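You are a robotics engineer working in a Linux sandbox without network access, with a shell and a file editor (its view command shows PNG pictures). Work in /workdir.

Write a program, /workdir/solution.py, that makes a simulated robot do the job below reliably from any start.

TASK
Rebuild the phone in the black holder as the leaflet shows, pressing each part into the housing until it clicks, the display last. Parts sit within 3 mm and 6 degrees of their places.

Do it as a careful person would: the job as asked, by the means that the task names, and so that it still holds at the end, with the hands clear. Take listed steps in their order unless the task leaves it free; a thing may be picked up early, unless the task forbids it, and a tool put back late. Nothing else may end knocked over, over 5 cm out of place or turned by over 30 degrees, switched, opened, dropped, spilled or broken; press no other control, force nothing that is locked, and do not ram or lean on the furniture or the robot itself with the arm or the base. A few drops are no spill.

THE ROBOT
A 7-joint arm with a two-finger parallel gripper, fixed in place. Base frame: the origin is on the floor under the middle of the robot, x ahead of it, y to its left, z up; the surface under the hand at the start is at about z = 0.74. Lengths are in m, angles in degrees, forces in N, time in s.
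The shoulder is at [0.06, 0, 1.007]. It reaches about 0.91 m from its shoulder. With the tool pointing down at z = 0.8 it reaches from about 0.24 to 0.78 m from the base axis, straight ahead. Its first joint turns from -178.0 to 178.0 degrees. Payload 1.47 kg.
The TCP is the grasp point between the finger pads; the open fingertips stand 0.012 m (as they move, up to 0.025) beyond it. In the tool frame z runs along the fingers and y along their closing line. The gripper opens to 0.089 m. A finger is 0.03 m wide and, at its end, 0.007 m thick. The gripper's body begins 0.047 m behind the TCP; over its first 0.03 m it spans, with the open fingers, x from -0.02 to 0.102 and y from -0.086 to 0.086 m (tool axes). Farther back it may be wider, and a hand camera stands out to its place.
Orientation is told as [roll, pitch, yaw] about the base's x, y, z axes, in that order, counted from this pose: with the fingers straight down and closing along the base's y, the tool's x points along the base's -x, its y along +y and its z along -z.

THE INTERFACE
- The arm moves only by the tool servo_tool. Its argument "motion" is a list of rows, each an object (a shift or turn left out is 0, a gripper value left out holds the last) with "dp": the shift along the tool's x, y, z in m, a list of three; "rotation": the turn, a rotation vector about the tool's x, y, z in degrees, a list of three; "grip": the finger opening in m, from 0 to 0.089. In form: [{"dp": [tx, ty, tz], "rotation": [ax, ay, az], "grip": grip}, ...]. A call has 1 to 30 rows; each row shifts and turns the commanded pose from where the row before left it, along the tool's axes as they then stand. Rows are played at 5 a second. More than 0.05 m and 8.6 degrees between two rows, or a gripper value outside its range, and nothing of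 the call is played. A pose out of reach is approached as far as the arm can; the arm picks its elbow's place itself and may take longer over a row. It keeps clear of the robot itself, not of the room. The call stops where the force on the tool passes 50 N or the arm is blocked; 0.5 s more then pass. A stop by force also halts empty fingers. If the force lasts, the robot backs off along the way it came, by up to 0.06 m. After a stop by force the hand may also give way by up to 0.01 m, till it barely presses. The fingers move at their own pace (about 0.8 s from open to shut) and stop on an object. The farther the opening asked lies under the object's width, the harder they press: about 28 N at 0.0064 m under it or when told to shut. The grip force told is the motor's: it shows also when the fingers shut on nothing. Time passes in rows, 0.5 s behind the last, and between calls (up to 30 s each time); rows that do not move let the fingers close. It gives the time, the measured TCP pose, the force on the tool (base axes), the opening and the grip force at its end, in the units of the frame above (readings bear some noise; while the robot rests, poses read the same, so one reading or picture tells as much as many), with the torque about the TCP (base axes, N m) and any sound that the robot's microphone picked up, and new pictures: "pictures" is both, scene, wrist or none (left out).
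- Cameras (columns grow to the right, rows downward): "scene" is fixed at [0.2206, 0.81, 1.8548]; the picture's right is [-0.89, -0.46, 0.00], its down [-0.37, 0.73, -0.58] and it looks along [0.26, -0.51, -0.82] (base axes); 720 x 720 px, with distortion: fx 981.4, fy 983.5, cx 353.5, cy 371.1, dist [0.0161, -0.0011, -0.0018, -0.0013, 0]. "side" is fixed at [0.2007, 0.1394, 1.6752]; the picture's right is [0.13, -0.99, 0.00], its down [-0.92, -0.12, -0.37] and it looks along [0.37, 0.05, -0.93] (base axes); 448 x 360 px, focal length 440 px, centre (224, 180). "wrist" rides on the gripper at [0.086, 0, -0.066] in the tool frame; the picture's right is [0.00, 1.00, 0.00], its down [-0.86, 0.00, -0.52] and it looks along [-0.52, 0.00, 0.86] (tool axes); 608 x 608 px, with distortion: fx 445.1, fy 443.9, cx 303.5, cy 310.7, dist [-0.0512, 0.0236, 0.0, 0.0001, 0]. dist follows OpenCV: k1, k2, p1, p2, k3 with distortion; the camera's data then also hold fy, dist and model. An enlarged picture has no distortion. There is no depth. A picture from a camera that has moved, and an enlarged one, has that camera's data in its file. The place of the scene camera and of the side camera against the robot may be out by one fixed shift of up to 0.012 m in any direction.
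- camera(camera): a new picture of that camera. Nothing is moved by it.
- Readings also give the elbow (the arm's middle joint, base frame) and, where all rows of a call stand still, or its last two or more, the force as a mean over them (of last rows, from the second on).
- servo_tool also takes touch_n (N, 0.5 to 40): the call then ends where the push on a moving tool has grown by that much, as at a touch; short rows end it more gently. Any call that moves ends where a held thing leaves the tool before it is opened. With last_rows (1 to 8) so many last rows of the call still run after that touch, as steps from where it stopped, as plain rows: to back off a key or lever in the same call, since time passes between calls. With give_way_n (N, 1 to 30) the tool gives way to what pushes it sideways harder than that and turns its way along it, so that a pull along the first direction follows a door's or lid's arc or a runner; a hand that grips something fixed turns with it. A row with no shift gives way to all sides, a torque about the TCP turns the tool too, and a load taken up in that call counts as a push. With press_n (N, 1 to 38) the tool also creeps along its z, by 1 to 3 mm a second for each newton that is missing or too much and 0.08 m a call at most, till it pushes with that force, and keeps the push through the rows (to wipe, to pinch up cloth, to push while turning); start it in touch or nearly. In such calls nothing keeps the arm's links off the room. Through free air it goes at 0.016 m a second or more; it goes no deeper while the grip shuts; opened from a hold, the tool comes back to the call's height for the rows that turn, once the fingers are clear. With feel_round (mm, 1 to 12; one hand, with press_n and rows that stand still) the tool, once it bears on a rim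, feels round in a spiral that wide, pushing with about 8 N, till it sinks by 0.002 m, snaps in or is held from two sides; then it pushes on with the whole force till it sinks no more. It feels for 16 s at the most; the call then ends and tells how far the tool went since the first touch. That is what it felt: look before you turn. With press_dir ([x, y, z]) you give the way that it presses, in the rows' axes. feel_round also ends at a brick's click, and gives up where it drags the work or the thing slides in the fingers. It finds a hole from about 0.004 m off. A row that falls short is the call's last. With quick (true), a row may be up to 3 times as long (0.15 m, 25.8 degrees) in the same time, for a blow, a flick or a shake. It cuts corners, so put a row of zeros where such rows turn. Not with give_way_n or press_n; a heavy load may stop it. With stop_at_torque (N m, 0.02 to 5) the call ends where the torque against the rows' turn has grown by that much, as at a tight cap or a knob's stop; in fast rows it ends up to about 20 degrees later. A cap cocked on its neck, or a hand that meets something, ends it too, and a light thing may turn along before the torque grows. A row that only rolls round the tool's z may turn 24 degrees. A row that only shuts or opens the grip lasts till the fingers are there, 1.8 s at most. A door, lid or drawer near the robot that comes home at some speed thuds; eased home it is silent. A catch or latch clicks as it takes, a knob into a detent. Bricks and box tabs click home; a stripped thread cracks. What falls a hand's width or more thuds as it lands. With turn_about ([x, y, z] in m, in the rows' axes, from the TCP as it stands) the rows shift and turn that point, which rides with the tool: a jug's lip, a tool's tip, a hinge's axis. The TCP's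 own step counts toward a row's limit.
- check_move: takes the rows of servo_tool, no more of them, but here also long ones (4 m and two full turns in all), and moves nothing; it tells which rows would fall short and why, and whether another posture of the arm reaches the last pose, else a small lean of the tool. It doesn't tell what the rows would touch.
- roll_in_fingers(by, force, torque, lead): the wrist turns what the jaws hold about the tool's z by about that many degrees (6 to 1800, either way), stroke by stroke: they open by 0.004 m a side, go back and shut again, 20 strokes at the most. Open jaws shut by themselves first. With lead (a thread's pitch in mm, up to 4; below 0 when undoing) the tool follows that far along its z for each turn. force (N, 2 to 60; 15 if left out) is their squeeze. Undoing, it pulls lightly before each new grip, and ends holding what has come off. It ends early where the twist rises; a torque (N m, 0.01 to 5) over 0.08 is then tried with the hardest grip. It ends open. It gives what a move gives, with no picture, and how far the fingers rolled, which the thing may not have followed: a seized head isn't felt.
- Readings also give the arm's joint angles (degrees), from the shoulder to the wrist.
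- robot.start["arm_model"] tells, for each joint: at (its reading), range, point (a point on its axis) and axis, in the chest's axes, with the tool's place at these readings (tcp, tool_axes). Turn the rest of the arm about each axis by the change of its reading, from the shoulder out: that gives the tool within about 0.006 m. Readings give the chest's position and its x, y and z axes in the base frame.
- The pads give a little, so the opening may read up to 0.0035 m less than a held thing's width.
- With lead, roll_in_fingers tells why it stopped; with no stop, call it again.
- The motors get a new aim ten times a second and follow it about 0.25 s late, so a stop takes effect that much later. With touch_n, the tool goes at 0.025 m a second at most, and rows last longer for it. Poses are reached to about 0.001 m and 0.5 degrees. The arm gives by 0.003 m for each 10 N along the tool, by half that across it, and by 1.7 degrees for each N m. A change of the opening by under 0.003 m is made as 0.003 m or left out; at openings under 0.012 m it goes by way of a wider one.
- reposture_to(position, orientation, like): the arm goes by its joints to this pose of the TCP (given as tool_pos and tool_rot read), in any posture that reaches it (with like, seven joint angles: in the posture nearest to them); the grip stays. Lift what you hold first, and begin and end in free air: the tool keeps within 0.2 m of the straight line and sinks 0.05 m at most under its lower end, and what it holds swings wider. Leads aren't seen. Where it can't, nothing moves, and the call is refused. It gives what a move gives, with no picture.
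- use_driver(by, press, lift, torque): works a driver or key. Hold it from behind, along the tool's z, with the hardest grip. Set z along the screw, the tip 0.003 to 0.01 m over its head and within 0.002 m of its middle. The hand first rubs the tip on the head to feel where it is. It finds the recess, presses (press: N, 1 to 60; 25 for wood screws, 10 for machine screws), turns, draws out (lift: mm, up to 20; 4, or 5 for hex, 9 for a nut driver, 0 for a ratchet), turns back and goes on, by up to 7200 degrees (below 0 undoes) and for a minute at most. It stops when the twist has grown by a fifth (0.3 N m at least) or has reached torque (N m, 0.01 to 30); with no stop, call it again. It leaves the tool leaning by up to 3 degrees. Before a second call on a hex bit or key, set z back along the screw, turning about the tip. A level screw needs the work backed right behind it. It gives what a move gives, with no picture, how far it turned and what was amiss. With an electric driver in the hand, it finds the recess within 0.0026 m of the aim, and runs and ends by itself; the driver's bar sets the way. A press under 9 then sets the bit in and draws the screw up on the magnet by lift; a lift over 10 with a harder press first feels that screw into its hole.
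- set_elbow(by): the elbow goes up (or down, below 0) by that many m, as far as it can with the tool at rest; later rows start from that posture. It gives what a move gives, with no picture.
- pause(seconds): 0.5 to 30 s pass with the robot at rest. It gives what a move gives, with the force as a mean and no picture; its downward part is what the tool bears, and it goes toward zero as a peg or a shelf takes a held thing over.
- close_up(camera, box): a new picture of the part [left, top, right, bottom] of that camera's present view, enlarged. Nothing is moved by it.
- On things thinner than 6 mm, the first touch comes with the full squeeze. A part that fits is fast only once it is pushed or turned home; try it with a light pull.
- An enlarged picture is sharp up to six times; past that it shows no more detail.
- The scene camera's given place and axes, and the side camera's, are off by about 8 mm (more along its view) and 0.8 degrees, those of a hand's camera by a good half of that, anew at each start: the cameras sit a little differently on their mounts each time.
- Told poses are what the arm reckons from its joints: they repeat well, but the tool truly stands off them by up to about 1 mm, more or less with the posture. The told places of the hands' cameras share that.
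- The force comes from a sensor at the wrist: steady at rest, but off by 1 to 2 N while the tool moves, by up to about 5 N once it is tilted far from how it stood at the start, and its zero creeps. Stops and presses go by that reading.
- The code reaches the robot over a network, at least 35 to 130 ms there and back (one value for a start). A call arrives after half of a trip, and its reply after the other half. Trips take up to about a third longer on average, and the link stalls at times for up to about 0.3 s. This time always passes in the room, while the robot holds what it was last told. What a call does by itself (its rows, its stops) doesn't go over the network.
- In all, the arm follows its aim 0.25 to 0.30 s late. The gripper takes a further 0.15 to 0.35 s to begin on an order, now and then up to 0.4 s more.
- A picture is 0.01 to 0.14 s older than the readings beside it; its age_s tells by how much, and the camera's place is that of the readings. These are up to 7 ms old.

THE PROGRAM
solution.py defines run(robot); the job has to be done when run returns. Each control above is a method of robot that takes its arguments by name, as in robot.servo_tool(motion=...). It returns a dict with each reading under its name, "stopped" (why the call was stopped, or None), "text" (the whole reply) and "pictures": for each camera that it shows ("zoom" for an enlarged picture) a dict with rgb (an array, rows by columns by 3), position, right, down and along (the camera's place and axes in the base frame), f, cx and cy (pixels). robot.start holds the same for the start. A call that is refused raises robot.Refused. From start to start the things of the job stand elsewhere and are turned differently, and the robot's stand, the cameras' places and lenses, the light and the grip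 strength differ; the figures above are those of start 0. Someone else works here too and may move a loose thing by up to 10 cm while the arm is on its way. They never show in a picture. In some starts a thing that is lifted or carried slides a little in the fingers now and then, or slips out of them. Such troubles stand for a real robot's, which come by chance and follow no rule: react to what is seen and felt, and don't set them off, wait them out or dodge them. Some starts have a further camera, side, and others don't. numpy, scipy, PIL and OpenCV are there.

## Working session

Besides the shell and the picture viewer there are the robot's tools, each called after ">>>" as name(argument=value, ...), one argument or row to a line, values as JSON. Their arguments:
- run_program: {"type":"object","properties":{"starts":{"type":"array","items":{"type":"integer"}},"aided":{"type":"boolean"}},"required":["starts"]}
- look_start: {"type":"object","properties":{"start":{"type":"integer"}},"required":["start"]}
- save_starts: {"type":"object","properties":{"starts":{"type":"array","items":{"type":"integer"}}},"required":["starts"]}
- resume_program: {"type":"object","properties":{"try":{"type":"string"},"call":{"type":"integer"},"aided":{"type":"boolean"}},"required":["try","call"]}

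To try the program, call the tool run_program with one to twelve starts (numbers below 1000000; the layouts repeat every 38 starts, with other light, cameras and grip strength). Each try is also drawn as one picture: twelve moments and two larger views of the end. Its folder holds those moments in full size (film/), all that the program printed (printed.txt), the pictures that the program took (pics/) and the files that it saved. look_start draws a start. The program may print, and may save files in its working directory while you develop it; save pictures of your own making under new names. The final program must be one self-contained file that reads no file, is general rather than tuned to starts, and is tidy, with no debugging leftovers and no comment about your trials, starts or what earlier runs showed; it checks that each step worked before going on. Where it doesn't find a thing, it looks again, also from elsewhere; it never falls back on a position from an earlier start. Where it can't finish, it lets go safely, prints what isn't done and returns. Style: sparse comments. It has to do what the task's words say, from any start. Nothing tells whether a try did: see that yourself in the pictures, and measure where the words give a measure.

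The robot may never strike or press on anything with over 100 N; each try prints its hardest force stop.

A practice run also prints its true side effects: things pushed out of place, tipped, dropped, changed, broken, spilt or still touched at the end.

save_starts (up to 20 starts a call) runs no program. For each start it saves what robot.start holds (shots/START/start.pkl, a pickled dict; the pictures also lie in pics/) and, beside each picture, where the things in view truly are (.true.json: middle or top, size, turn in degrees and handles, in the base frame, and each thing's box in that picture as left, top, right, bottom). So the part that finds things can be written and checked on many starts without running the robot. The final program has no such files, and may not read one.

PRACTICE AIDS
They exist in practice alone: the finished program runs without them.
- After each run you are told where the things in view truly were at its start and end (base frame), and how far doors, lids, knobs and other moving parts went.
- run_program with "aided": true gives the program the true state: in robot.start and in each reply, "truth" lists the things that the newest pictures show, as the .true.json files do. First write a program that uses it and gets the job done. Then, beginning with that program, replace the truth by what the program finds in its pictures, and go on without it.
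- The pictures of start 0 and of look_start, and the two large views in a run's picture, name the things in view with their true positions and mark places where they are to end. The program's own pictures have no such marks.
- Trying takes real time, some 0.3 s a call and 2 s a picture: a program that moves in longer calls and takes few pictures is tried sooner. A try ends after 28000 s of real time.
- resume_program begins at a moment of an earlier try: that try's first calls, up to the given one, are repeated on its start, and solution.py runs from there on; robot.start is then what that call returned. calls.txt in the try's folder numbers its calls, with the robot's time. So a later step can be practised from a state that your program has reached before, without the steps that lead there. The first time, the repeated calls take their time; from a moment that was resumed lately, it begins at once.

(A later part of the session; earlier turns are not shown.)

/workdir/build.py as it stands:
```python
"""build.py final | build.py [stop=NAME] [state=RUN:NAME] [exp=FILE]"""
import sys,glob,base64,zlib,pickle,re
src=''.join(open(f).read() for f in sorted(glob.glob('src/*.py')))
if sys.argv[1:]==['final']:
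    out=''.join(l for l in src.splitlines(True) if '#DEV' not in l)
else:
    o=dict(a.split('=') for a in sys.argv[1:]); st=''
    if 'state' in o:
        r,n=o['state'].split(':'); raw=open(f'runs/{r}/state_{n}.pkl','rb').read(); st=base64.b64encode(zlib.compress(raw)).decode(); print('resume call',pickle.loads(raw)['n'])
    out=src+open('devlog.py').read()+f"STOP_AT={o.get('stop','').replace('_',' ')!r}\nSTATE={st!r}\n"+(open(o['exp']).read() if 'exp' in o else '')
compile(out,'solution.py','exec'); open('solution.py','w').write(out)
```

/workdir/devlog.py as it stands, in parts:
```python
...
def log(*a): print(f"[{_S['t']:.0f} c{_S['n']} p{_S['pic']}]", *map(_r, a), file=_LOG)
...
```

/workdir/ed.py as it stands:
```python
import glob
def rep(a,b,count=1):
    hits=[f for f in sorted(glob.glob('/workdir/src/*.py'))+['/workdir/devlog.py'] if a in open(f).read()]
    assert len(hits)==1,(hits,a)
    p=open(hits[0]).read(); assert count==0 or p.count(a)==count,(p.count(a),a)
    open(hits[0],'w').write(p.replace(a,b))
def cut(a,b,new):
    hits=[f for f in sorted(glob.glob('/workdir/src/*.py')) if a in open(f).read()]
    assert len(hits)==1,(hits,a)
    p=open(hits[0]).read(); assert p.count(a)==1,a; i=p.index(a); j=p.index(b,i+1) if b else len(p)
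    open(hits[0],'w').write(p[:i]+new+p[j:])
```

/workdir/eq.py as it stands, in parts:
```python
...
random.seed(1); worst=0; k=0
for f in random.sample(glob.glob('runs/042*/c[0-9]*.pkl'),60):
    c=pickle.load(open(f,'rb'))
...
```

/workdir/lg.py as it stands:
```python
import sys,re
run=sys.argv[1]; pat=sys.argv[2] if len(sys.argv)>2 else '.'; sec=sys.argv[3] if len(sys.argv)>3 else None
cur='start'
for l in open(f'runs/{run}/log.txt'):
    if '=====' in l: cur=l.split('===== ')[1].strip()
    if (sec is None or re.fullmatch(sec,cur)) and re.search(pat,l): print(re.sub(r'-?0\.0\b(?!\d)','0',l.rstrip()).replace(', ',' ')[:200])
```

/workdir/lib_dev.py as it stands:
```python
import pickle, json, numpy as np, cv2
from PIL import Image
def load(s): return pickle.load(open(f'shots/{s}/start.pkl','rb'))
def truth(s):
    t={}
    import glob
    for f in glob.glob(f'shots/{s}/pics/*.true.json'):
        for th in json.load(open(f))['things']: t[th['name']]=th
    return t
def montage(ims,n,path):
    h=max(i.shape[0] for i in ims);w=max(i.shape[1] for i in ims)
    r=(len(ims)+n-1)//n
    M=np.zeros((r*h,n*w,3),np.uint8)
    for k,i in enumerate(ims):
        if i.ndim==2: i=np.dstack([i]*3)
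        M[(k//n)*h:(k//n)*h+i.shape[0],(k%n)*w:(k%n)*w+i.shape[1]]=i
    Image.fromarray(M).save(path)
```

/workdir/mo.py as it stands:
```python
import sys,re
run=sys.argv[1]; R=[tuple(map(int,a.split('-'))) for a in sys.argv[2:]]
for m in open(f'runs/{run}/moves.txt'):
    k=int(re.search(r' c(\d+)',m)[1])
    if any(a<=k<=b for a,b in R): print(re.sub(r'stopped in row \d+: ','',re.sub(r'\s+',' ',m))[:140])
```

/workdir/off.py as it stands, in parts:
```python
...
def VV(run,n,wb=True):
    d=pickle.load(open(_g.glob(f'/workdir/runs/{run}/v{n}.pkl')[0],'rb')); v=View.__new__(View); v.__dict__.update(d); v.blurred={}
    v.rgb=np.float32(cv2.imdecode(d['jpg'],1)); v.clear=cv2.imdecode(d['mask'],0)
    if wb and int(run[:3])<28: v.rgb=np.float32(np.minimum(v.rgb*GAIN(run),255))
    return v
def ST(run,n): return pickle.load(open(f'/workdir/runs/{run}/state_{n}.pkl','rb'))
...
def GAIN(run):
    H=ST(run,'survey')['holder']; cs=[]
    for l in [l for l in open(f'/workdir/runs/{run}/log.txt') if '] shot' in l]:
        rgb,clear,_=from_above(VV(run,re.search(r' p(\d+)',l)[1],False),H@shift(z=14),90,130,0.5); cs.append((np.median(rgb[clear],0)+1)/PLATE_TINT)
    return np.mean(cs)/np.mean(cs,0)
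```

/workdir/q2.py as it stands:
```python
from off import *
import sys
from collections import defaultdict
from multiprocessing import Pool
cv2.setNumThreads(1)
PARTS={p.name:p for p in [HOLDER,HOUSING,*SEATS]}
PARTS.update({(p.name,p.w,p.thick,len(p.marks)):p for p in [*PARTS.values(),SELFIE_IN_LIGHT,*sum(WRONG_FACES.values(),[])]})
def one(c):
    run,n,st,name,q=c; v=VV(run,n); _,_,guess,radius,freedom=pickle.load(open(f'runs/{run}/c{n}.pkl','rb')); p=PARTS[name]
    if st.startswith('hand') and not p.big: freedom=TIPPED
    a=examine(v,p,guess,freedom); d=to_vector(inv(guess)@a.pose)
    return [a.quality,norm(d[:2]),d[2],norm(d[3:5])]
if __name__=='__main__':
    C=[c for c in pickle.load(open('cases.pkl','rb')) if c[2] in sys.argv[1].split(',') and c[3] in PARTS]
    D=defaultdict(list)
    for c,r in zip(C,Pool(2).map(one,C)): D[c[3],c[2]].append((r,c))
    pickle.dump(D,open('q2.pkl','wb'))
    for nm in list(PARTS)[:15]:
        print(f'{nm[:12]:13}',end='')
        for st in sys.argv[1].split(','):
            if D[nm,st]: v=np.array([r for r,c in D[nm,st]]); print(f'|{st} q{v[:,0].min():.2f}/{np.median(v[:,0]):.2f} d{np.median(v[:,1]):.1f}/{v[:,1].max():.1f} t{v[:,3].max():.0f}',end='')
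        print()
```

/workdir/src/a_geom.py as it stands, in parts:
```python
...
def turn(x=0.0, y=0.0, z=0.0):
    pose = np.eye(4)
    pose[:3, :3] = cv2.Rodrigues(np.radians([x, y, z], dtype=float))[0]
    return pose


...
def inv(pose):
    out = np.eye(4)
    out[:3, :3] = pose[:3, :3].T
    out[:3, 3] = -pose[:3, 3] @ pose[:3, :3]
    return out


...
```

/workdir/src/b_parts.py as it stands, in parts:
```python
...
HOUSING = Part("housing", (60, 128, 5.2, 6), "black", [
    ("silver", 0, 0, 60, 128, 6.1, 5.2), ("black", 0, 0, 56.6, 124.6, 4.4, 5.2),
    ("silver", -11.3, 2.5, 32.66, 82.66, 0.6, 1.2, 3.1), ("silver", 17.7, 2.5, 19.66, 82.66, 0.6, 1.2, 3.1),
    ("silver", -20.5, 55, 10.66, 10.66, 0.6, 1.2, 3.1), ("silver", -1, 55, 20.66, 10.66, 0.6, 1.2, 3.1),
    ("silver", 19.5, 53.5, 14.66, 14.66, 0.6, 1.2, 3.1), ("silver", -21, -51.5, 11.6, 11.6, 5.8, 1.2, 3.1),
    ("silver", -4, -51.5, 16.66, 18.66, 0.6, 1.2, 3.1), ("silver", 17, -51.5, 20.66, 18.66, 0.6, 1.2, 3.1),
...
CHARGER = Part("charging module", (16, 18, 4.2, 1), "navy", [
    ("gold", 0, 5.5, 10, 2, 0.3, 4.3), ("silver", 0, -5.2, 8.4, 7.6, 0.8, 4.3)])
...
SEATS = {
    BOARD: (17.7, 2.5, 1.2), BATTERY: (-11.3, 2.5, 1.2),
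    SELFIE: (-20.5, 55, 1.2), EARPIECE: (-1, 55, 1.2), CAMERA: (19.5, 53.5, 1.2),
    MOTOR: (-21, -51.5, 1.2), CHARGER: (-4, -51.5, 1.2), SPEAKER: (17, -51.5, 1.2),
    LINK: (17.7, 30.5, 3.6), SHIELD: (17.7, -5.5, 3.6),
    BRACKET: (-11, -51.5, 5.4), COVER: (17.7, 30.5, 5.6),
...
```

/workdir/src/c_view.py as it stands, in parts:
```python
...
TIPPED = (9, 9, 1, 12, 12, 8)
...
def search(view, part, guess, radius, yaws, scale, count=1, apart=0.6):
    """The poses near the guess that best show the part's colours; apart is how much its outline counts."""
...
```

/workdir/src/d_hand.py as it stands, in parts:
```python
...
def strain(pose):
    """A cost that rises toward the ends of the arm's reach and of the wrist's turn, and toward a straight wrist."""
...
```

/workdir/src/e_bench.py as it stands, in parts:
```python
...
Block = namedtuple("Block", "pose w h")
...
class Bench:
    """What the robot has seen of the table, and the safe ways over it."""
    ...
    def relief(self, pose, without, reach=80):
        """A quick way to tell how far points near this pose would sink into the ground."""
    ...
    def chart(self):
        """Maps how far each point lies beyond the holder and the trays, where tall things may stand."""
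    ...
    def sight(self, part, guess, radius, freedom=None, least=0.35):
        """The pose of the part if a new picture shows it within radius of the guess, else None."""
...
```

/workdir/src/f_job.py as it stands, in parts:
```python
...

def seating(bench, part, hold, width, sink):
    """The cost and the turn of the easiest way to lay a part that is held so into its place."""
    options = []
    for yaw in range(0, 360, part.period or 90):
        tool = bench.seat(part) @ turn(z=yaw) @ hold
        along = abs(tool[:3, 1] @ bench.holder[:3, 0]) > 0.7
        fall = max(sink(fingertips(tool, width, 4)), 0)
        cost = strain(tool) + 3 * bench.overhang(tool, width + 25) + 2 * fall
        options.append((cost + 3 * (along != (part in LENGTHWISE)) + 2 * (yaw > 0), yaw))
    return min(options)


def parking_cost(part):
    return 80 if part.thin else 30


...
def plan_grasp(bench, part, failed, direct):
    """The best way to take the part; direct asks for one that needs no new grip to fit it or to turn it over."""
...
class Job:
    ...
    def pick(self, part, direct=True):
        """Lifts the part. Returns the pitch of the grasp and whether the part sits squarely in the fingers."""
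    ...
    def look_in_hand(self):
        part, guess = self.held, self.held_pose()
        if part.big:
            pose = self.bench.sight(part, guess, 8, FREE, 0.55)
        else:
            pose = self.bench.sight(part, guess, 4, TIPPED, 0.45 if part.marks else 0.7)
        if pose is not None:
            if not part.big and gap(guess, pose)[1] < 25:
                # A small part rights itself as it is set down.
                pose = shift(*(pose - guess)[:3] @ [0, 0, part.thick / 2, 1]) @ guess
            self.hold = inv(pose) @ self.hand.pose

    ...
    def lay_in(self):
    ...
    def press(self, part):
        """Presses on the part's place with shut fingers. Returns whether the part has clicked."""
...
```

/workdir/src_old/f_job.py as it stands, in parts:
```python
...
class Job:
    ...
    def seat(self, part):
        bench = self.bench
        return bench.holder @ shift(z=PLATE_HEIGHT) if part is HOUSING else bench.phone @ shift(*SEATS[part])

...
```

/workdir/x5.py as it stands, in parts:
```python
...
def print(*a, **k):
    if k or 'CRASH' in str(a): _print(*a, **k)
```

```bash
cd /workdir && python mo.py 044_start40 424-476 | cut -c1-150; python q5.py 044_start40 95 96 98 101 103 104
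```

```text
[566.4 c424] [572.4 329.6 784.2] tip 760.59 tw 31 F [-0.5 -0.9 0.5] g 0.0 22.7 [ 18 41 18 92 -15 50 -22] 
[567.9 c425] [572.5 329.5 786.4] tip 761.88 tw 31 F [-0.4 -1.06 0.32] g 18.9 0.0 [ 18 41 18 92 -15 50 -22] 
[569.0 c426] [572.5 329.5 786.3] tip 761.78 tw 31 F [-0.41 -1.08 0.27] g 18.9 0.0 [ 18 41 18 92 -15 50 -22] 
[570.3 c428] [572.5 329.8 783.3] tip 758.78 tw 31 F [-0.45 -1.12 0.17] g 18.9 0.0 [ 18 41 18 92 -15 50 -22] 
[572.5 c429] [572.4 330.2 776.5] tip 751.98 tw 31 F [-0.3 -0.5 0.2] g 18.9 0.1 [ 18 42 18 92 -16 49 -22] 
[573.7 c430] [572.5 330.2 776.7] tip 752.18 tw 31 F [-0.36 -0.8 0.2 ] g 18.9 0.1 [ 18 42 18 92 -16 49 -22] 
[575.1 c431] [572.6 329.9 775.5] tip 750.93 tw 32 F [-0.04 -0.76 0.14] g 18.9 0.0 [ 18 42 18 92 -16 48 -22] 
[576.5 c432] [572.3 330. 775.6] tip 751.03 tw 31 F [-0.38 -1.05 0.33] g 18.9 0.0 [ 18 42 18 92 -16 48 -22] 
[577.9 c433] [572.5 329.8 776.8] tip 752.17 tw 31 F [-0.52 -0.98 0.13] g 18.9 0.1 [ 18 42 18 92 -16 49 -22] 
[579.3 c434] [572.7 329.9 775.6] tip 750.97 tw 31 F [-0.31 -0.93 0.33] g 18.9 0.0 [ 18 42 18 92 -16 49 -22] 
[580.6 c435] [572.7 329.8 776.8] tip 752.16 tw 31 F [-0.44 -0.93 0.5 ] g 18.9 0.2 [ 18 41 18 92 -16 48 -22] 
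[582.0 c436] [571.5 329.8 776. ] tip 751.48 tw 31 F [-0.53 -0.82 0.4 ] g 18.9 0.0 [ 18 42 18 92 -16 49 -22] 
[583.4 c437] [572.6 330.2 776.7] tip 752.21 tw 31 F [-0.47 -0.83 0.37] g 18.9 0.1 [ 18 42 18 92 -16 49 -22] 
[584.8 c438] [572.3 330.1 775.8] tip 751.31 tw 31 F [-0.41 -1.02 0.28] g 18.9 0.0 [ 18 42 18 92 -16 49 -22] 
[586.4 c439] [572.3 330.1 775.8] tip 751.4 tw 31 F [-0.49 -1.04 0.36] g 10.0 0.2 [ 18 42 18 92 -16 49 -22] 
[588.4 c440] [572.4 330. 775.9] tip 751.54 tw 31 F [-0.47 -0.99 0.18] g 9.2 6.4 [ 18 42 18 92 -16 49 -22] 
[589.6 c441] [572.2 329.8 790.5] tip 766.14 tw 31 F [-1.2 -0.9 0.2] g 9.2 6.7 [ 18 40 18 92 -15 50 -22] 
[590.6 c443] [572.6 329.8 793. ] tip 768.64 tw 31 F [-0.5 -0.9 0.3] g 9.2 6.1 [ 18 40 18 92 -15 50 -22] 
[594.0 c444] [689.2 72.7 792.6] tip 768.14 tw 84 F [ 0.1 -1. 0.5] g 9.2 6.5 [ -9 45 20 84 -17 54 -74] 
[595.2 c445] [689.4 71.9 789.5] tip 765.09 tw 84 F [-0.28 -0.96 0.14] g 9.2 6.9 [ -8 45 20 84 -17 54 -74] 
[596.7 c448] [690.8 71.2 786.7] tip 762.29 tw 84 F [-0.49 -0.84 0.02] g 9.2 6.7 [ -8 46 20 84 -17 54 -74] 
[598.1 c449] [690.1 71.9 787. ] tip 762.59 tw 84 F [-0.5 -0.77 0.25] g 9.2 6.3 [ -8 46 20 84 -17 54 -74] 
[599.4 c451] [690. 73.3 788.9] tip 764.49 tw 84 F [-0.63 -1.23 0.43] g 9.2 6.8 [ -8 45 20 84 -17 54 -74] 
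[600.8 c453] [690.6 74. 790.1] tip 765.68 tw 83 F [-0.69 -1.04 0.18] g 9.2 6.4 [ -8 45 20 84 -17 54 -73] 
[602.1 c454] [691. 74.3 789.6] tip 765.14 tw 83 F [-0.48 -1.06 0.33] g 9.2 6.7 [ -8 45 19 84 -18 54 -73] 
[603.5 c455] [689.6 74.3 789.5] tip 765.09 tw 83 F [-0.51 -0.91 0.38] g 9.2 6.4 [ -8 45 20 84 -17 54 -74] 
[604.9 c456] [689.7 74.2 789.2] tip 764.79 tw 83 F [-0.44 -1.06 0.17] g 9.2 6.4 [ -8 45 20 84 -17 54 -74] 
[606.3 c457] [690.5 73.7 790.2] tip 765.78 tw 83 F [-0.49 -0.9 -0.1 ] g 9.2 6.3 [ -8 45 20 84 -17 53 -73] 
[607.7 c458] [689.9 74.5 789.6] tip 765.15 tw 83 F [-0.19 -0.93 0.19] g 9.2 6.9 [ -8 46 20 83 -17 54 -73] 
[609.1 c459] [690.2 74. 789.2] tip 764.77 tw 83 F [-0.4 -0.87 0.15] g 9.2 6.9 [ -8 46 20 83 -17 54 -74] 
[610.4 c461] [690. 71.9 788. ] tip 763.57 tw 84 F [-0.24 -0.96 0.16] g 9.2 7.1 [ -8 46 20 84 -17 54 -74] 
[611.8 c462] [690. 71.6 788.1] tip 763.67 tw 84 F [-0.16 -0.8 0.39] g 9.2 6.8 [ -8 46 20 84 -17 54 -74] 
[613.1 c464] [690.2 72.3 788.3] tip 763.89 tw 83 F [-0.14 -1.03 0.23] g 9.2 6.7 [ -8 45 20 84 -17 53 -73] 
[614.5 c465] [690.3 72.4 788.5] tip 764.07 tw 83 F [-0.17 -1.05 0.33] g 9.2 6.9 [ -8 45 20 84 -17 54 -73] 
[615.9 c466] [689.7 72.8 788.8] tip 764.39 tw 83 F [-0.48 -0.8 0.27] g 9.2 6.4 [ -8 45 20 84 -17 54 -74] 
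[617.3 c467] [690.2 72.9 789. ] tip 764.59 tw 83 F [-0.4 -0.86 0.23] g 9.2 6.2 [ -8 46 20 84 -17 54 -74] 
[619.2 c469] [683.6 70.1 789.1] tip 760.07 tw 86 F [0.38 0.89 4.32] g 9.2 6.5 [-17 35 22 113 -20 10 -75] 
[620.3 c470] [682.6 70.2 789.1] tip 760.07 tw 86 F [-0.9 0.4 1.1] g 9.2 6.7 [-17 35 22 114 -20 10 -75] the force on the tool changed by as m
[621.9 c471] [682.4 68.2 789.5] tip 759.56 tw 86 F [-0.01 -0.31 1.86] g 13.2 0.1 [-17 35 22 114 -20 10 -75] 
[623.1 c472] [682.6 68. 790. ] tip 760.06 tw 86 F [ 0.62 -0.74 1.33] g 13.2 0.1 [-17 35 22 114 -20 10 -75] 
[624.3 c473] [682.5 67.2 790.6] tip 760.65 tw 86 F [-0.23 -0.24 1.3 ] g 13.2 0.1 [-18 35 22 114 -20 10 -75] 
[625.5 c474] [681.8 65.9 790.6] tip 760.66 tw 86 F [-0.18 -0.81 0.42] g 13.2 0.0 [-18 35 22 114 -20 10 -75] 
[626.7 c475] [681.5 66.5 803. ] tip 773.06 tw 86 F [-0.4 -1. -0.1] g 13.2 0.1 [-19 34 23 114 -19 11 -76] 
044_start40 95 ('display link', 15, 2, 1) 0.88 [ 0.05  0.27 -0.   -0.    0.    0.21]
044_start40 96 ('display link', 15, 2, 1) 0.55 [  1.8    0.46   0.84 -19.29  -8.74  -1.01]
044_start40 98 ('display link', 15, 2, 1) 0.36 [-0.25 -0.01  0.05  2.79 -2.52 -0.44]
044_start40 101 ('display link', 15, 2, 1) 0.57 [ -2.53  -0.32   1.3  -21.24  -8.77  -1.94]
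044_start40 103 ('display link', 15, 2, 1) 0.56 [ -1.89  -0.43   1.24 -23.96  -8.17  -1.77]
044_start40 104 ('display link', 15, 2, 1) 0.79 [ 0.39  0.08  0.    0.   -0.   -0.43]
```

View /workdir/m.png

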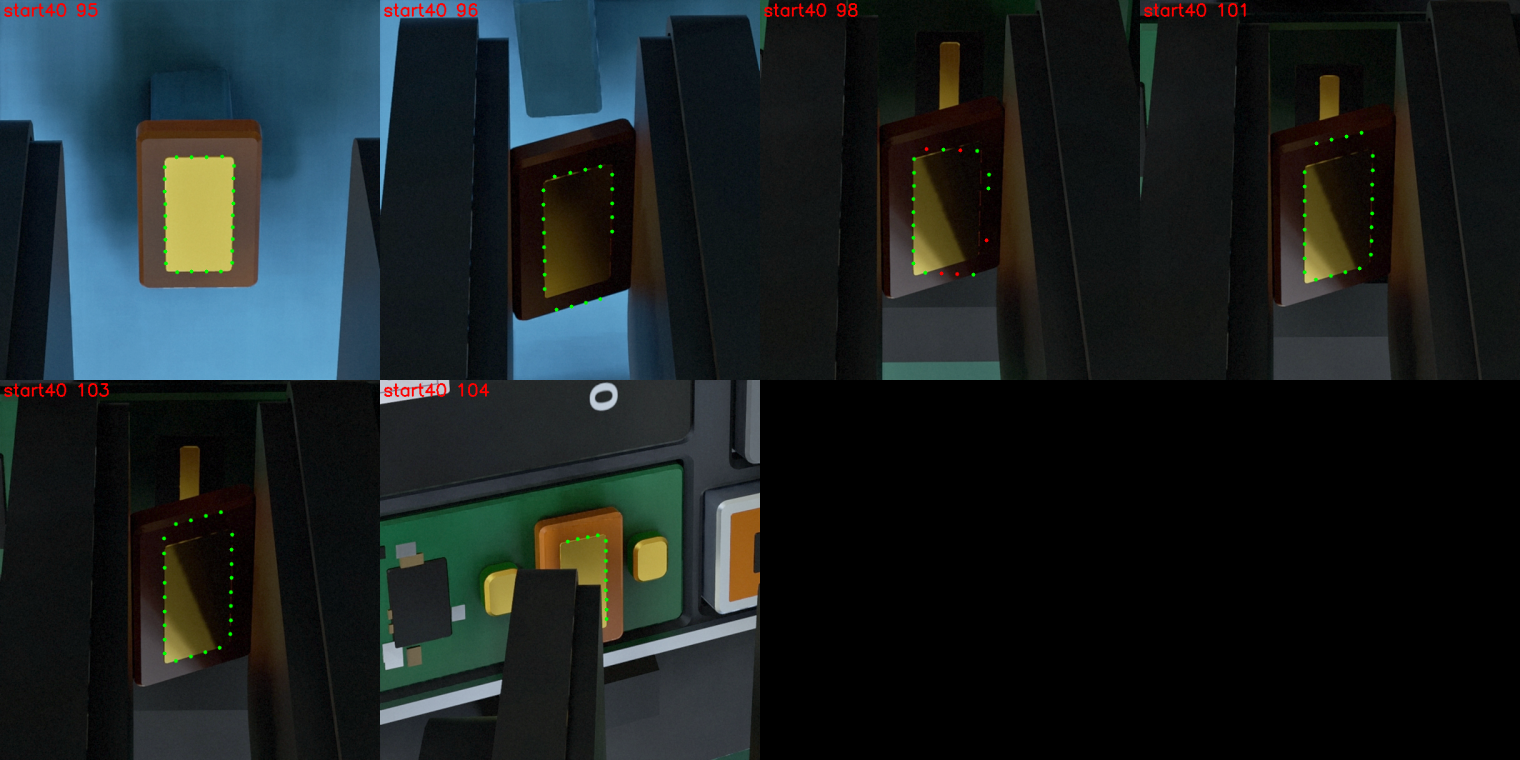

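```bash
cd /workdir && cat > t14.py <<'E'
import re,glob,sys,numpy as np,collections
np.set_printoptions(precision=2,suppress=True,linewidth=200)
D=collections.defaultdict(list)
for d in sorted(glob.glob('runs/04[1-4]*')):
    L=open(d+'/log.txt').read().splitlines()
    for a,b in zip(L,L[1:]):
        if '] over' in b:
            m=re.search(r'p(\d+)\] sight (.*?) (\[\[.*)',a); q,v=eval(m[3])[0]; D[m[2]].append([q,*v])
            if np.hypot(*v[3:5])>14 and q>.45: print(d[5:],m[1],m[2],q,v)
for k,A in D.items():
    A=np.array(A); print(k,len(A))
    for lo,hi in ((0,.45),(.45,.6),(.6,.7),(.7,.85),(.85,2)):
        B=A[(A[:,0]>=lo)&(A[:,0]<hi)]
        if len(B) and k in('display link','shield can','motor bracket','link cover'): print('   ',lo,len(B),np.percentile(abs(B[:,1:]),90,0))
E
python t14.py
```

```text
044_start40 98 display link 0.52 [-0.8, -1.08, 0.21, -21.55, 0.65, -0.03]
044_start40 99 display link 0.54 [1.63, -0.09, -2.12, -19.57, -0.31, -0.05]
044_start40 100 display link 0.56 [0.81, -0.35, -0.27, -18.8, -0.84, 0.1]
044_start40 101 display link 0.57 [-2.61, -0.39, 1.4, -22.66, -8.71, -1.91]
044_start40 102 display link 0.53 [1.48, -0.52, -0.22, -19.91, -0.17, -0.25]
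044_start40 103 display link 0.56 [-1.87, -0.43, 1.22, -23.96, -8.13, -1.79]
housing 114
main board 102
battery 100
selfie camera 69
earpiece 67
main camera 89
vibration motor 61
charging module 73
loudspeaker 75
display link 245
    0 1 [0.14 0.14 0.01 0.17 0.59 0.55]
    0.45 13 [ 1.82  1.03  1.36 22.44  6.94  1.89]
    0.6 46 [0.46 0.42 0.12 6.   2.29 2.76]
    0.7 122 [0.56 0.51 0.12 3.74 2.24 2.32]
    0.85 63 [0.63 0.62 0.11 2.39 1.81 1.36]
shield can 64
    0.7 2 [0.23 0.42 0.07 0.49 0.11 1.18]
    0.85 62 [0.44 0.47 0.36 0.6  1.8  0.52]
motor bracket 62
    0.7 3 [0.17 0.41 0.36 3.51 2.59 0.96]
    0.85 59 [0.67 0.4  0.34 2.66 1.01 0.81]
link cover 65
    0.85 65 [0.47 0.47 0.23 1.58 1.09 0.75]
display 93
```

```bash
cd /workdir && cat > t15.py <<'E'
from off import *
import glob,off
off.log=lambda *a:None
src=open('src/f_job.py').read(); s=src[src.index('def seating'):src.index('def parking_cost')]
for d in sorted(glob.glob('runs/044*')+glob.glob('runs/042*')+glob.glob('runs/041*')):
  for part in SEATS:
    if part.period==360: continue
    try: st=ST(d[5:],part.name.replace(' ','_'))
    except Exception as e: continue
    b=Bench.__new__(Bench); A={p.name:p for p in [HOUSING,*SEATS]}
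    st.update(trays=[Block(*t) for t in st['trays']], pedestals=[Block(*t) for t in st.pop('blocks')], unnamed=[Block(*t) for t in st.get('unnamed', [])], places={A[k]: v for k, v in st['places'].items()}, fitted=[A[k] for k in st['fitted']])
    b.__dict__.update(st); b.chart()
    if part not in b.places: continue
    b.places[part][2,3]=752; R=[]
    for w in (2,8):
        exec(s.replace('2 * (yaw > 0)',f'{w} * (yaw > 0)'),off.__dict__)
        g=plan_grasp(b,part,[],True); hold=inv(b.places[part])@g.tool; sink=b.relief(b.seat(part),part)
        c,yaw=off.seating(b,part,hold,g.width,sink); t=b.seat(part)@turn(z=yaw)@hold
        R.append((tuple(g.style),yaw,round(float(strain(g.tool)),1),round(float(strain(t)),1)))
    if R[0]!=R[1] or R[0][1]: print(d[9:],part,*R)
E
time python t15.py
```

```text
start12 selfie camera ((180, 0, 6, 1, 10), 180, 0.2, 0.2) ((90, 0, 24, 1, 10), 0, 0.0, 0.0)
start17 selfie camera ((180, 0, 0, 1, 10), 180, 0.2, 0.4) ((180, 0, 12, 1, 10), 0, 0.2, 0.2)
start26 selfie camera ((180, 0, 0, 1, 10), 180, 0.2, 0.4) ((180, 0, 18, 1, 10), 0, 0.2, 0.2)
start36 selfie camera ((180, 0, 0, 1, 10), 180, 0.2, 0.8) ((180, 0, 18, 1, 10), 0, 0.2, 0.1)
start45 selfie camera ((180, 0, 0, 1, 10), 180, 0.2, 0.6) ((180, 0, 18, 1, 10), 0, 0.2, 0.1)
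start52 selfie camera ((180, 0, 6, 1, 10), 180, 0.2, 0.7) ((180, 0, 18, 1, 10), 0, 0.2, 0.1)
real	2m38.154s
user	2m37.297s
sys	0m0.316s
```

```bash
cd /workdir && python lg.py 044_start75 "plan|put" "earpiece" | cut -c1-200; cat > e.py <<'E'
from ed import *
rep('''            pose = self.bench.sight(part, guess, 4, TIPPED, 0.45 if part.marks else 0.7)
''','''            pose = self.bench.sight(part, guess, 4, TIPPED, 0.6 if part.thin else 0.45 if part.marks else 0.7)
''')
E
python e.py; cat > x6.py <<'E'

def experiment(job):
    b = job.bench; job.clicks = job.hand.clicks
    job.pick(CHARGER); job.hold = turn(z=180) @ job.hold; job.lay_in()
    print('charging module end for end, clicked:', job.press(CHARGER))
E
python build.py state=044_start38:charging_module exp=x6.py
```

```text
[409 c300 p73] plan earpiece [9.45 [180 0 0 1 10]] [535.02 -21.19 752.17 0 0 -126.09]
[422 c308 p74] plan earpiece [9.46 [180 0 0 1 10]] [535.71 -21.04 752.95 0 0 -125.99]
[459 c338 p80] put [0.3 0.3 6.28 -0.1 -0.1 -0.15]
resume call 305
```

>>> resume_program(
  try="044_start38",
  call=305,
)

```text
start 38: the program ran to its end; ended at 446 s after 37 calls; force stops 0; side effects: none; picture: runs/045_start38/film.png
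truly, at the start (base frame, m): phone housing middle [0.67, 0.32, 0.755], turned -88.0 degrees; main board middle [0.675, 0.475, 0.754], turned -88.0 degrees; flat battery middle [0.436, 0.208, 0.742], turned -168.0 degrees; main camera middle [0.665, -0.041, 0.754], turned -79.0 degrees; earpiece middle [0.595, -0.047, 0.754], turned -89.0 degrees; selfie camera middle [0.67, -0.095, 0.754], turned -90.0 degrees; loudspeaker middle [0.503, 0.025, 0.754], turned -80.0 degrees; charging module middle [0.51, -0.044, 0.754], turned -91.0 degrees; vibration motor middle [0.6, -0.102, 0.754], turned -85.0 degrees; shield can middle [0.545, 0.31, 0.753], turned -86.0 degrees; display link middle [0.545, 0.365, 0.753], turned -95.0 degrees; link cover middle [0.545, 0.42, 0.752], turned -87.0 degrees; motor bracket middle [0.545, 0.48, 0.752], turned -94.0 degrees; display panel middle [0.628, 0.038, 0.752], turned -87.0 degrees
truly, at the end (base frame, m): phone housing middle [0.61, 0.19, 0.757], turned -90.0 degrees; main board middle [0.613, 0.173, 0.758], turned -90.0 degrees; flat battery middle [0.613, 0.202, 0.758], turned -90.0 degrees; main camera middle [0.664, 0.171, 0.758], turned -90.0 degrees; earpiece middle [0.665, 0.191, 0.758], turned -90.0 degrees; selfie camera middle [0.665, 0.211, 0.758], turned -88.0 degrees; loudspeaker middle [0.503, 0.025, 0.754], turned -80.0 degrees; charging module middle [0.559, 0.194, 0.758], turned 90.0 degrees; vibration motor middle [0.559, 0.211, 0.758], turned -78.0 degrees; shield can middle [0.545, 0.31, 0.753], turned -86.0 degrees; display link middle [0.545, 0.365, 0.753], turned -95.0 degrees; link cover middle [0.545, 0.42, 0.752], turned -87.0 degrees; motor bracket middle [0.545, 0.48, 0.752], turned -94.0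 degrees; display panel middle [0.628, 0.038, 0.752], turned -87.0 degrees; large parts board middle [0.625, 0.395, 0.746], turned -90.0 degrees; small parts board middle [0.588, -0.027, 0.746], turned -85.0 degrees
charging module end for end, clicked: True
```

```bash
cd /workdir && cat > q7.py <<'E'
from off import *
run='044_start38'; ims=[]; L_=open(f'runs/{run}/log.txt').read().splitlines()
for l in L_:
    if '=====' in l: cur=l.split('===== ')[1]
    if '] depth' in l and cur not in('survey','housing','main board','battery','display'):
        v=VV(run,int(re.search(r' p(\d+)',l)[1])); im=cv2.resize((255*(v.rgb/255)**.6).astype(np.uint8),(380,380),interpolation=cv2.INTER_AREA)
        cv2.putText(im,cur,(4,18),0,.6,(255,0,0),1); ims.append(im)
cv2.imwrite('m.png',np.vstack([np.hstack(ims[:5]),np.hstack(ims[5:10])])[...,::-1])
E
python q7.py; ls *.png | head -40
```

```text
m.png
m2.png
```

View /workdir/m.png

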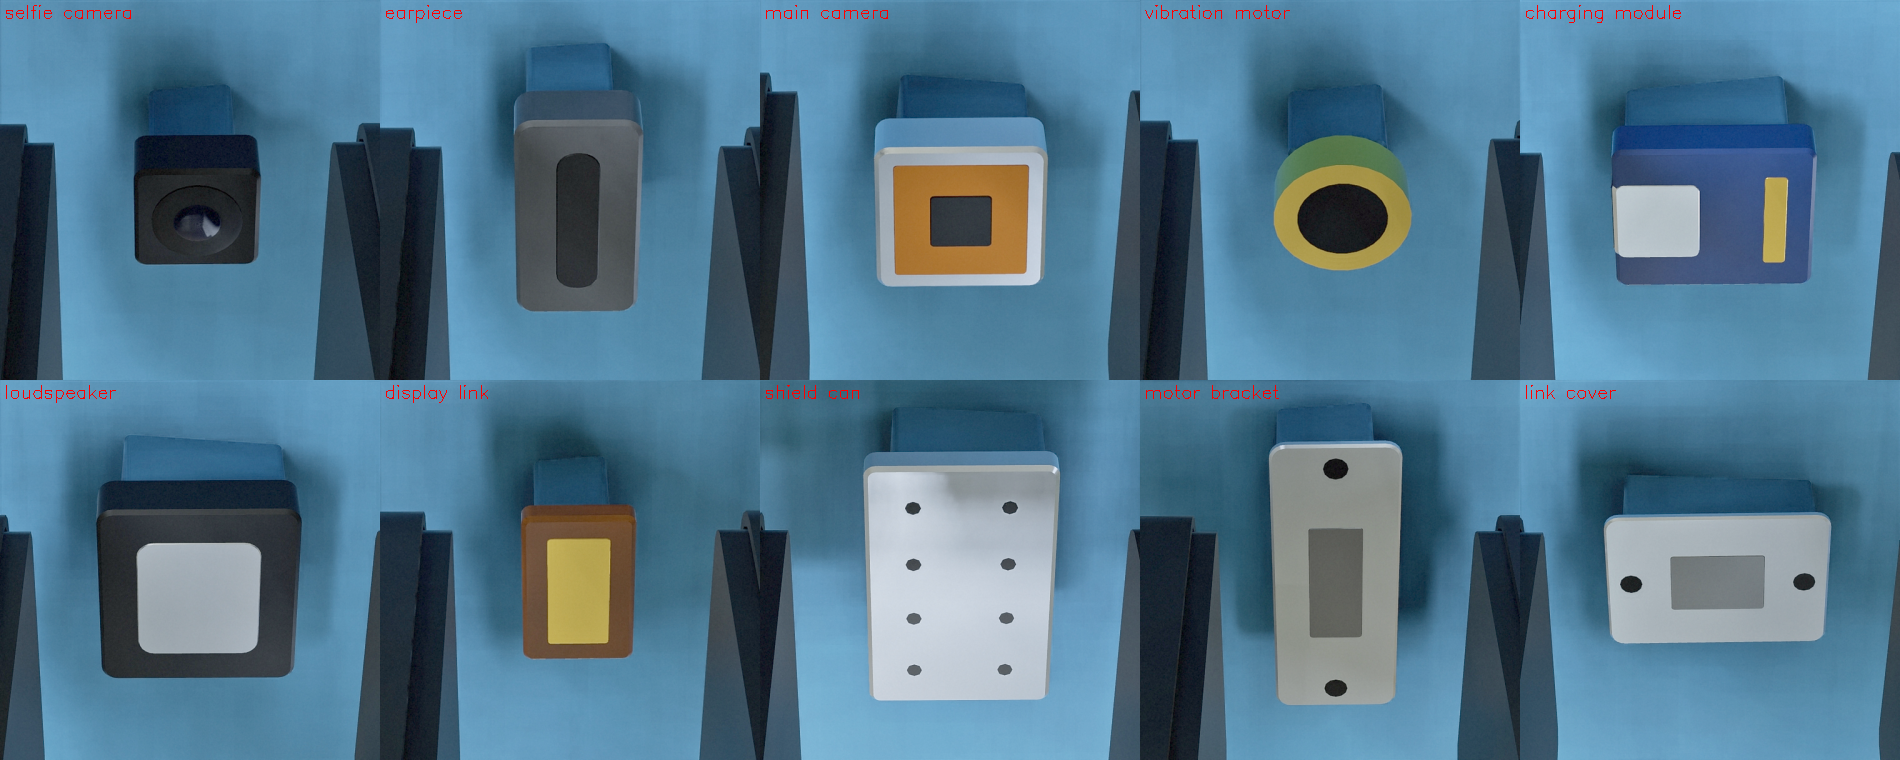

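```bash
cd /workdir && cat > t16.py <<'E'
import re,glob,collections
C=collections.Counter()
for d in sorted(glob.glob('runs/04[1-4]*')+glob.glob('runs/039*')+glob.glob('runs/032*')):
    for l in open(d+'/log.txt'):
        m=re.search(r'plan (.*?) \[\S+ (\[.*?\])\]',l)
        if m: p=m.groups()
        if '] depth' in l and p[0] in('selfie camera','earpiece','main camera','vibration motor','loudspeaker','charging module'): C[p]+=1
for k in sorted(C): print(*k,C[k])
E
python t16.py; for s in 45 52 38 40; do python lg.py 044_start$s "plan|put|eased|push|sight" "selfie camera" | cut -c1-170| tail -n 9; done
```

```text
charging module [0, 0, 0, 1, 10] 12
charging module [180, 0, 0, 1, 10] 39
earpiece [0, 0, 0, 1, 10] 17
earpiece [0, 0, 6, 1, 10] 3
earpiece [180, 0, 0, 1, 10] 27
earpiece [180, 0, 6, 1, 10] 6
loudspeaker [0, 0, -6, 1, 10] 5
loudspeaker [0, 0, 0, 1, 10] 9
loudspeaker [0, 0, 6, 1, 10] 2
loudspeaker [180, 0, 0, 1, 10] 22
loudspeaker [180, 0, 6, 1, 10] 14
main camera [0, 0, -6, 1, 10] 14
main camera [0, 0, 0, 1, 10] 2
main camera [0, 0, 6, 1, 10] 7
main camera [180, 0, -6, 1, 10] 1
main camera [180, 0, 0, 1, 10] 13
main camera [180, 0, 6, 1, 10] 27
selfie camera [180, 0, -6, 1, 10] 10
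selfie camera [180, 0, 0, 1, 10] 33
selfie camera [180, 0, 6, 1, 10] 8
selfie camera [180, 1.0, 6, 1, 10] 1
selfie camera [90, 0, 6, 1, 10] 1
vibration motor [0, -0.0, 0, 1, 10] 2
vibration motor [180, -0.0, -6, 1, 10] 3
vibration motor [180, -0.0, 0, 1, 10] 36
vibration motor [180, -0.0, 6, 1, 10] 4
vibration motor [90, -0.0, -6, 1, 10] 1
vibration motor [90, -0.0, 0, 1, 10] 9
[242 c186 p53] sight selfie camera [[0.91 [-0.32 -0.37 0 0 0 0.1]]]
[252 c193 p54] sight selfie camera [[0.94 [0.68 -0.63 0.03 0.71 -1.65 0.34]]]
[259 c198 p56] sight selfie camera [[0.95 [-0.16 -0.79 0 -1.0 1.4 0.54]]]
[262 c201 p57] sight selfie camera [[0.92 [-0.83 -0.01 0.03 -0.63 1.75 0.25]]]
[265 c204 p58] sight selfie camera [[0.94 [0.23 0 0.02 0.87 1.71 -1.37]]]
[266 c205 p58] put [-0.19 -0.19 5.02 -0.3 0 0.07]
[269 c207 p58] eased [0.1 1.13] [0.04 -0.28 0.3]
[270 c209 p59] sight selfie camera [[0.59 [0.09 0.16 0 0 0 1.08]] [0.41 [-0.6 -0.17 0 0 0 -10.33]] [0.45 [5.36 -0.79 0 0 0 0.04]]]
[279 c215 p59] push [-0.02 -1.08 1.9 0.13 -0.07 0.18] [-1.26 3.65 11.37] True
[274 c199 p56] plan selfie camera [12.64 [180 0 6 1 10]] [606.37 -69.67 752.7 0 0 -92.7]
[277 c202 p57] sight selfie camera [[1.0 [0.01 0.09 0 0 0 0.01]]]
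[286 c209 p58] sight selfie camera [[0.9 [-0.08 -0.36 0.04 1.73 -2.32 -0.42]]]
[295 c215 p60] sight selfie camera [[0.92 [0.24 0.11 0.04 2.0 2.69 -3.63]]]
[298 c218 p61] sight selfie camera [[0.95 [0.23 -0.26 0.04 -2.19 2.31 -0.23]]]
[301 c221 p62] sight selfie camera [[0.91 [0.06 0.01 0.03 -1.87 2.06 -0.38]]]
[302 c222 p62] put [0 0.08 4.66 -0.1 0 -0.09]
[305 c225 p63] sight selfie camera [[0.52 [0.54 -0.38 0 0 0 0.85]] [0.54 [0.53 -0.37 0 0 0 1.06]] [0.41 [5.21 -1.03 0 0 0 15.27]]]
[314 c231 p63] push [-0.4 -0.71 1.6 0.2 -0.1 -0.07] [-2.13 -0.48 10.18] True
[195 c151 p47] sight selfie camera [[0.97 [0.7 0.92 -0.56 0 0 0.34]]]
[202 c155 p47] plan selfie camera [10.07 [180 0 0 1 10]] [670.11 -95.25 753.55 0 0 -90.42]
[205 c158 p48] sight selfie camera [[1.0 [0.13 0 0 0 0 0.05]]]
[215 c165 p49] sight selfie camera [[0.94 [0.38 -0.59 0.01 -0.22 -0.9 -0.11]]]
[220 c170 p51] sight selfie camera [[0.91 [-0.08 0.03 0.01 -0.24 -1.27 -0.09]]]
[223 c173 p52] sight selfie camera [[0.91 [0.07 -0.05 0.02 -0.11 -1.35 -0.05]]]
[225 c174 p52] put [-0.25 0.12 5.01 0 0.1 -0.01]
[228 c177 p53] sight selfie camera [[0.55 [0.51 -0.02 0 0 0 0.54]] [0.57 [-3.05 -0.21 0 0 0 2.96]] [0.61 [-1.44 -0.07 0 0 0 0.69]]]
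[238 c184 p53] push [0.86 0.79 1.5 -0.3 0.02 0.03] [-4.55 -1.47 14.26] True
[255 c185 p51] plan selfie camera [10.08 [180 0 0 1 10]] [707.81 -199.34 753.1 0 0 -88.51]
[258 c188 p52] sight selfie camera [[1.0 [0.11 0.31 0 0 0 0.05]]]
[268 c196 p53] sight selfie camera [[0.93 [0.37 0.61 0.03 1.1 -1.51 -0.24]]]
[273 c200 p55] sight selfie camera [[0.84 [0.16 0.28 0.03 1.26 -2.1 -0.2]]]
[275 c202 p56] sight selfie camera [[0.94 [-0.55 -0.46 0.01 1.47 -1.57 -0.04]]]
[276 c204 p57] sight selfie camera [[0.91 [0.53 -0.03 0.03 1.34 -1.83 -0.17]]]
[278 c205 p57] put [0.48 -0.16 5.17 -0.1 0 -0.05]
[280 c208 p58] sight selfie camera [[0.68 [0.51 -0.36 0 0 0 -0.07]] [0.7 [-3.12 -0.44 0 0 0 0.74]] [0.7 [-3.12 -0.44 0 0 0 0.73]]]
[290 c215 p58] push [0.1 0.78 1.7 -0.4 0.1 0.06] [-5.83 -1.05 14.62] True
```

```bash
cd /workdir && python build.py final && python unused.py && awk 'length > 120' solution.py | wc -l && grep -n "log\b\|log(\|log_\|checkpoint\|DEV\|open(" solution.py; grep -n "#" solution.py | cut -c1-140; wc -l solution.py; rm -rf src_v5; cp -r src src_v5; cp solution.py final_v5.py
```

```text
unused ['__repr__', '_', '__init__', 'run']
0
20:# ---------------------------------------------------------------- geometry
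87:# ---------------------------------------------------------------- the parts
94:# Hue, its spread and the least saturation.
98:# A rounded rectangle on a part's top at height z; a pocket also has the height of its rim.
147:        # x, y, normal, height seen from outside and from inside, colour step going out (if sure), mark number
199:# The lens shows its colour only while the fingers don't shade it.
203:# The leaflet's order, with each part's place in the housing.
238:# ---------------------------------------------------------------- pictures
327:# How far a pose may stray from the guess, in the part's axes: three shifts and three turns.
491:# ---------------------------------------------------------------- the arm
496:FINGER = 14.5  # half a fingertip's width
497:BODY = lattice([-20, 108], range(-60, 61, 10), [-47])  # the lower edges of the gripper's body
672:# ---------------------------------------------------------------- the bench
674:# Something that stands on the table: the pose of its top and its size.
732:    # ------------------------------------------------------------ getting about
842:    # ------------------------------------------------------------ looking
969:                # A plain face is easily mistaken, so each find is tried only twice.
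981:    # ------------------------------------------------------------ the first survey
1068:            # The battery's pedestal stands beside the housing; when bare it is blue on blue.
1073:# ---------------------------------------------------------------- grasps
1075:# facing: where the hand camera points, in the part's frame; offset: along that way; pitch: the lean about the
1076:# closing line; roll: the share of the part's sideways tilt that the hand follows; slack: the spare opening.
1080:# How far the fingertips pass a part's top. A flimsy one is held near the tips, since it falls the last of its way.
1082:STEEP = 60  # the greatest pitch
1083:PROUD = 1.3  # how far a part stands out before it clicks
1084:# These are pressed with the fingertips along the phone, the others across it, clear of the holder's posts.
1086:# These would click in even when askew.
1098:    # A slanted pad bears near its lower corner only.
1212:# ---------------------------------------------------------------- the job
1223:    # ------------------------------------------------------------ taking and carrying
1338:        # Fingers that shut in one go knock the part askew.
1364:                # A small part rights itself as it is set down.
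1390:        # The fingers are to be level, even if the part is not square in them.
1407:    # ------------------------------------------------------------ fitting
1450:        # Fingers that open down between two edges would pull the phone up with them.
1483:            # A dark module may be in its pocket all the same.
1491:        # The link lies too low between its neighbours to be squared up.
1567:    # ------------------------------------------------------------ the whole
1619 solution.py
```

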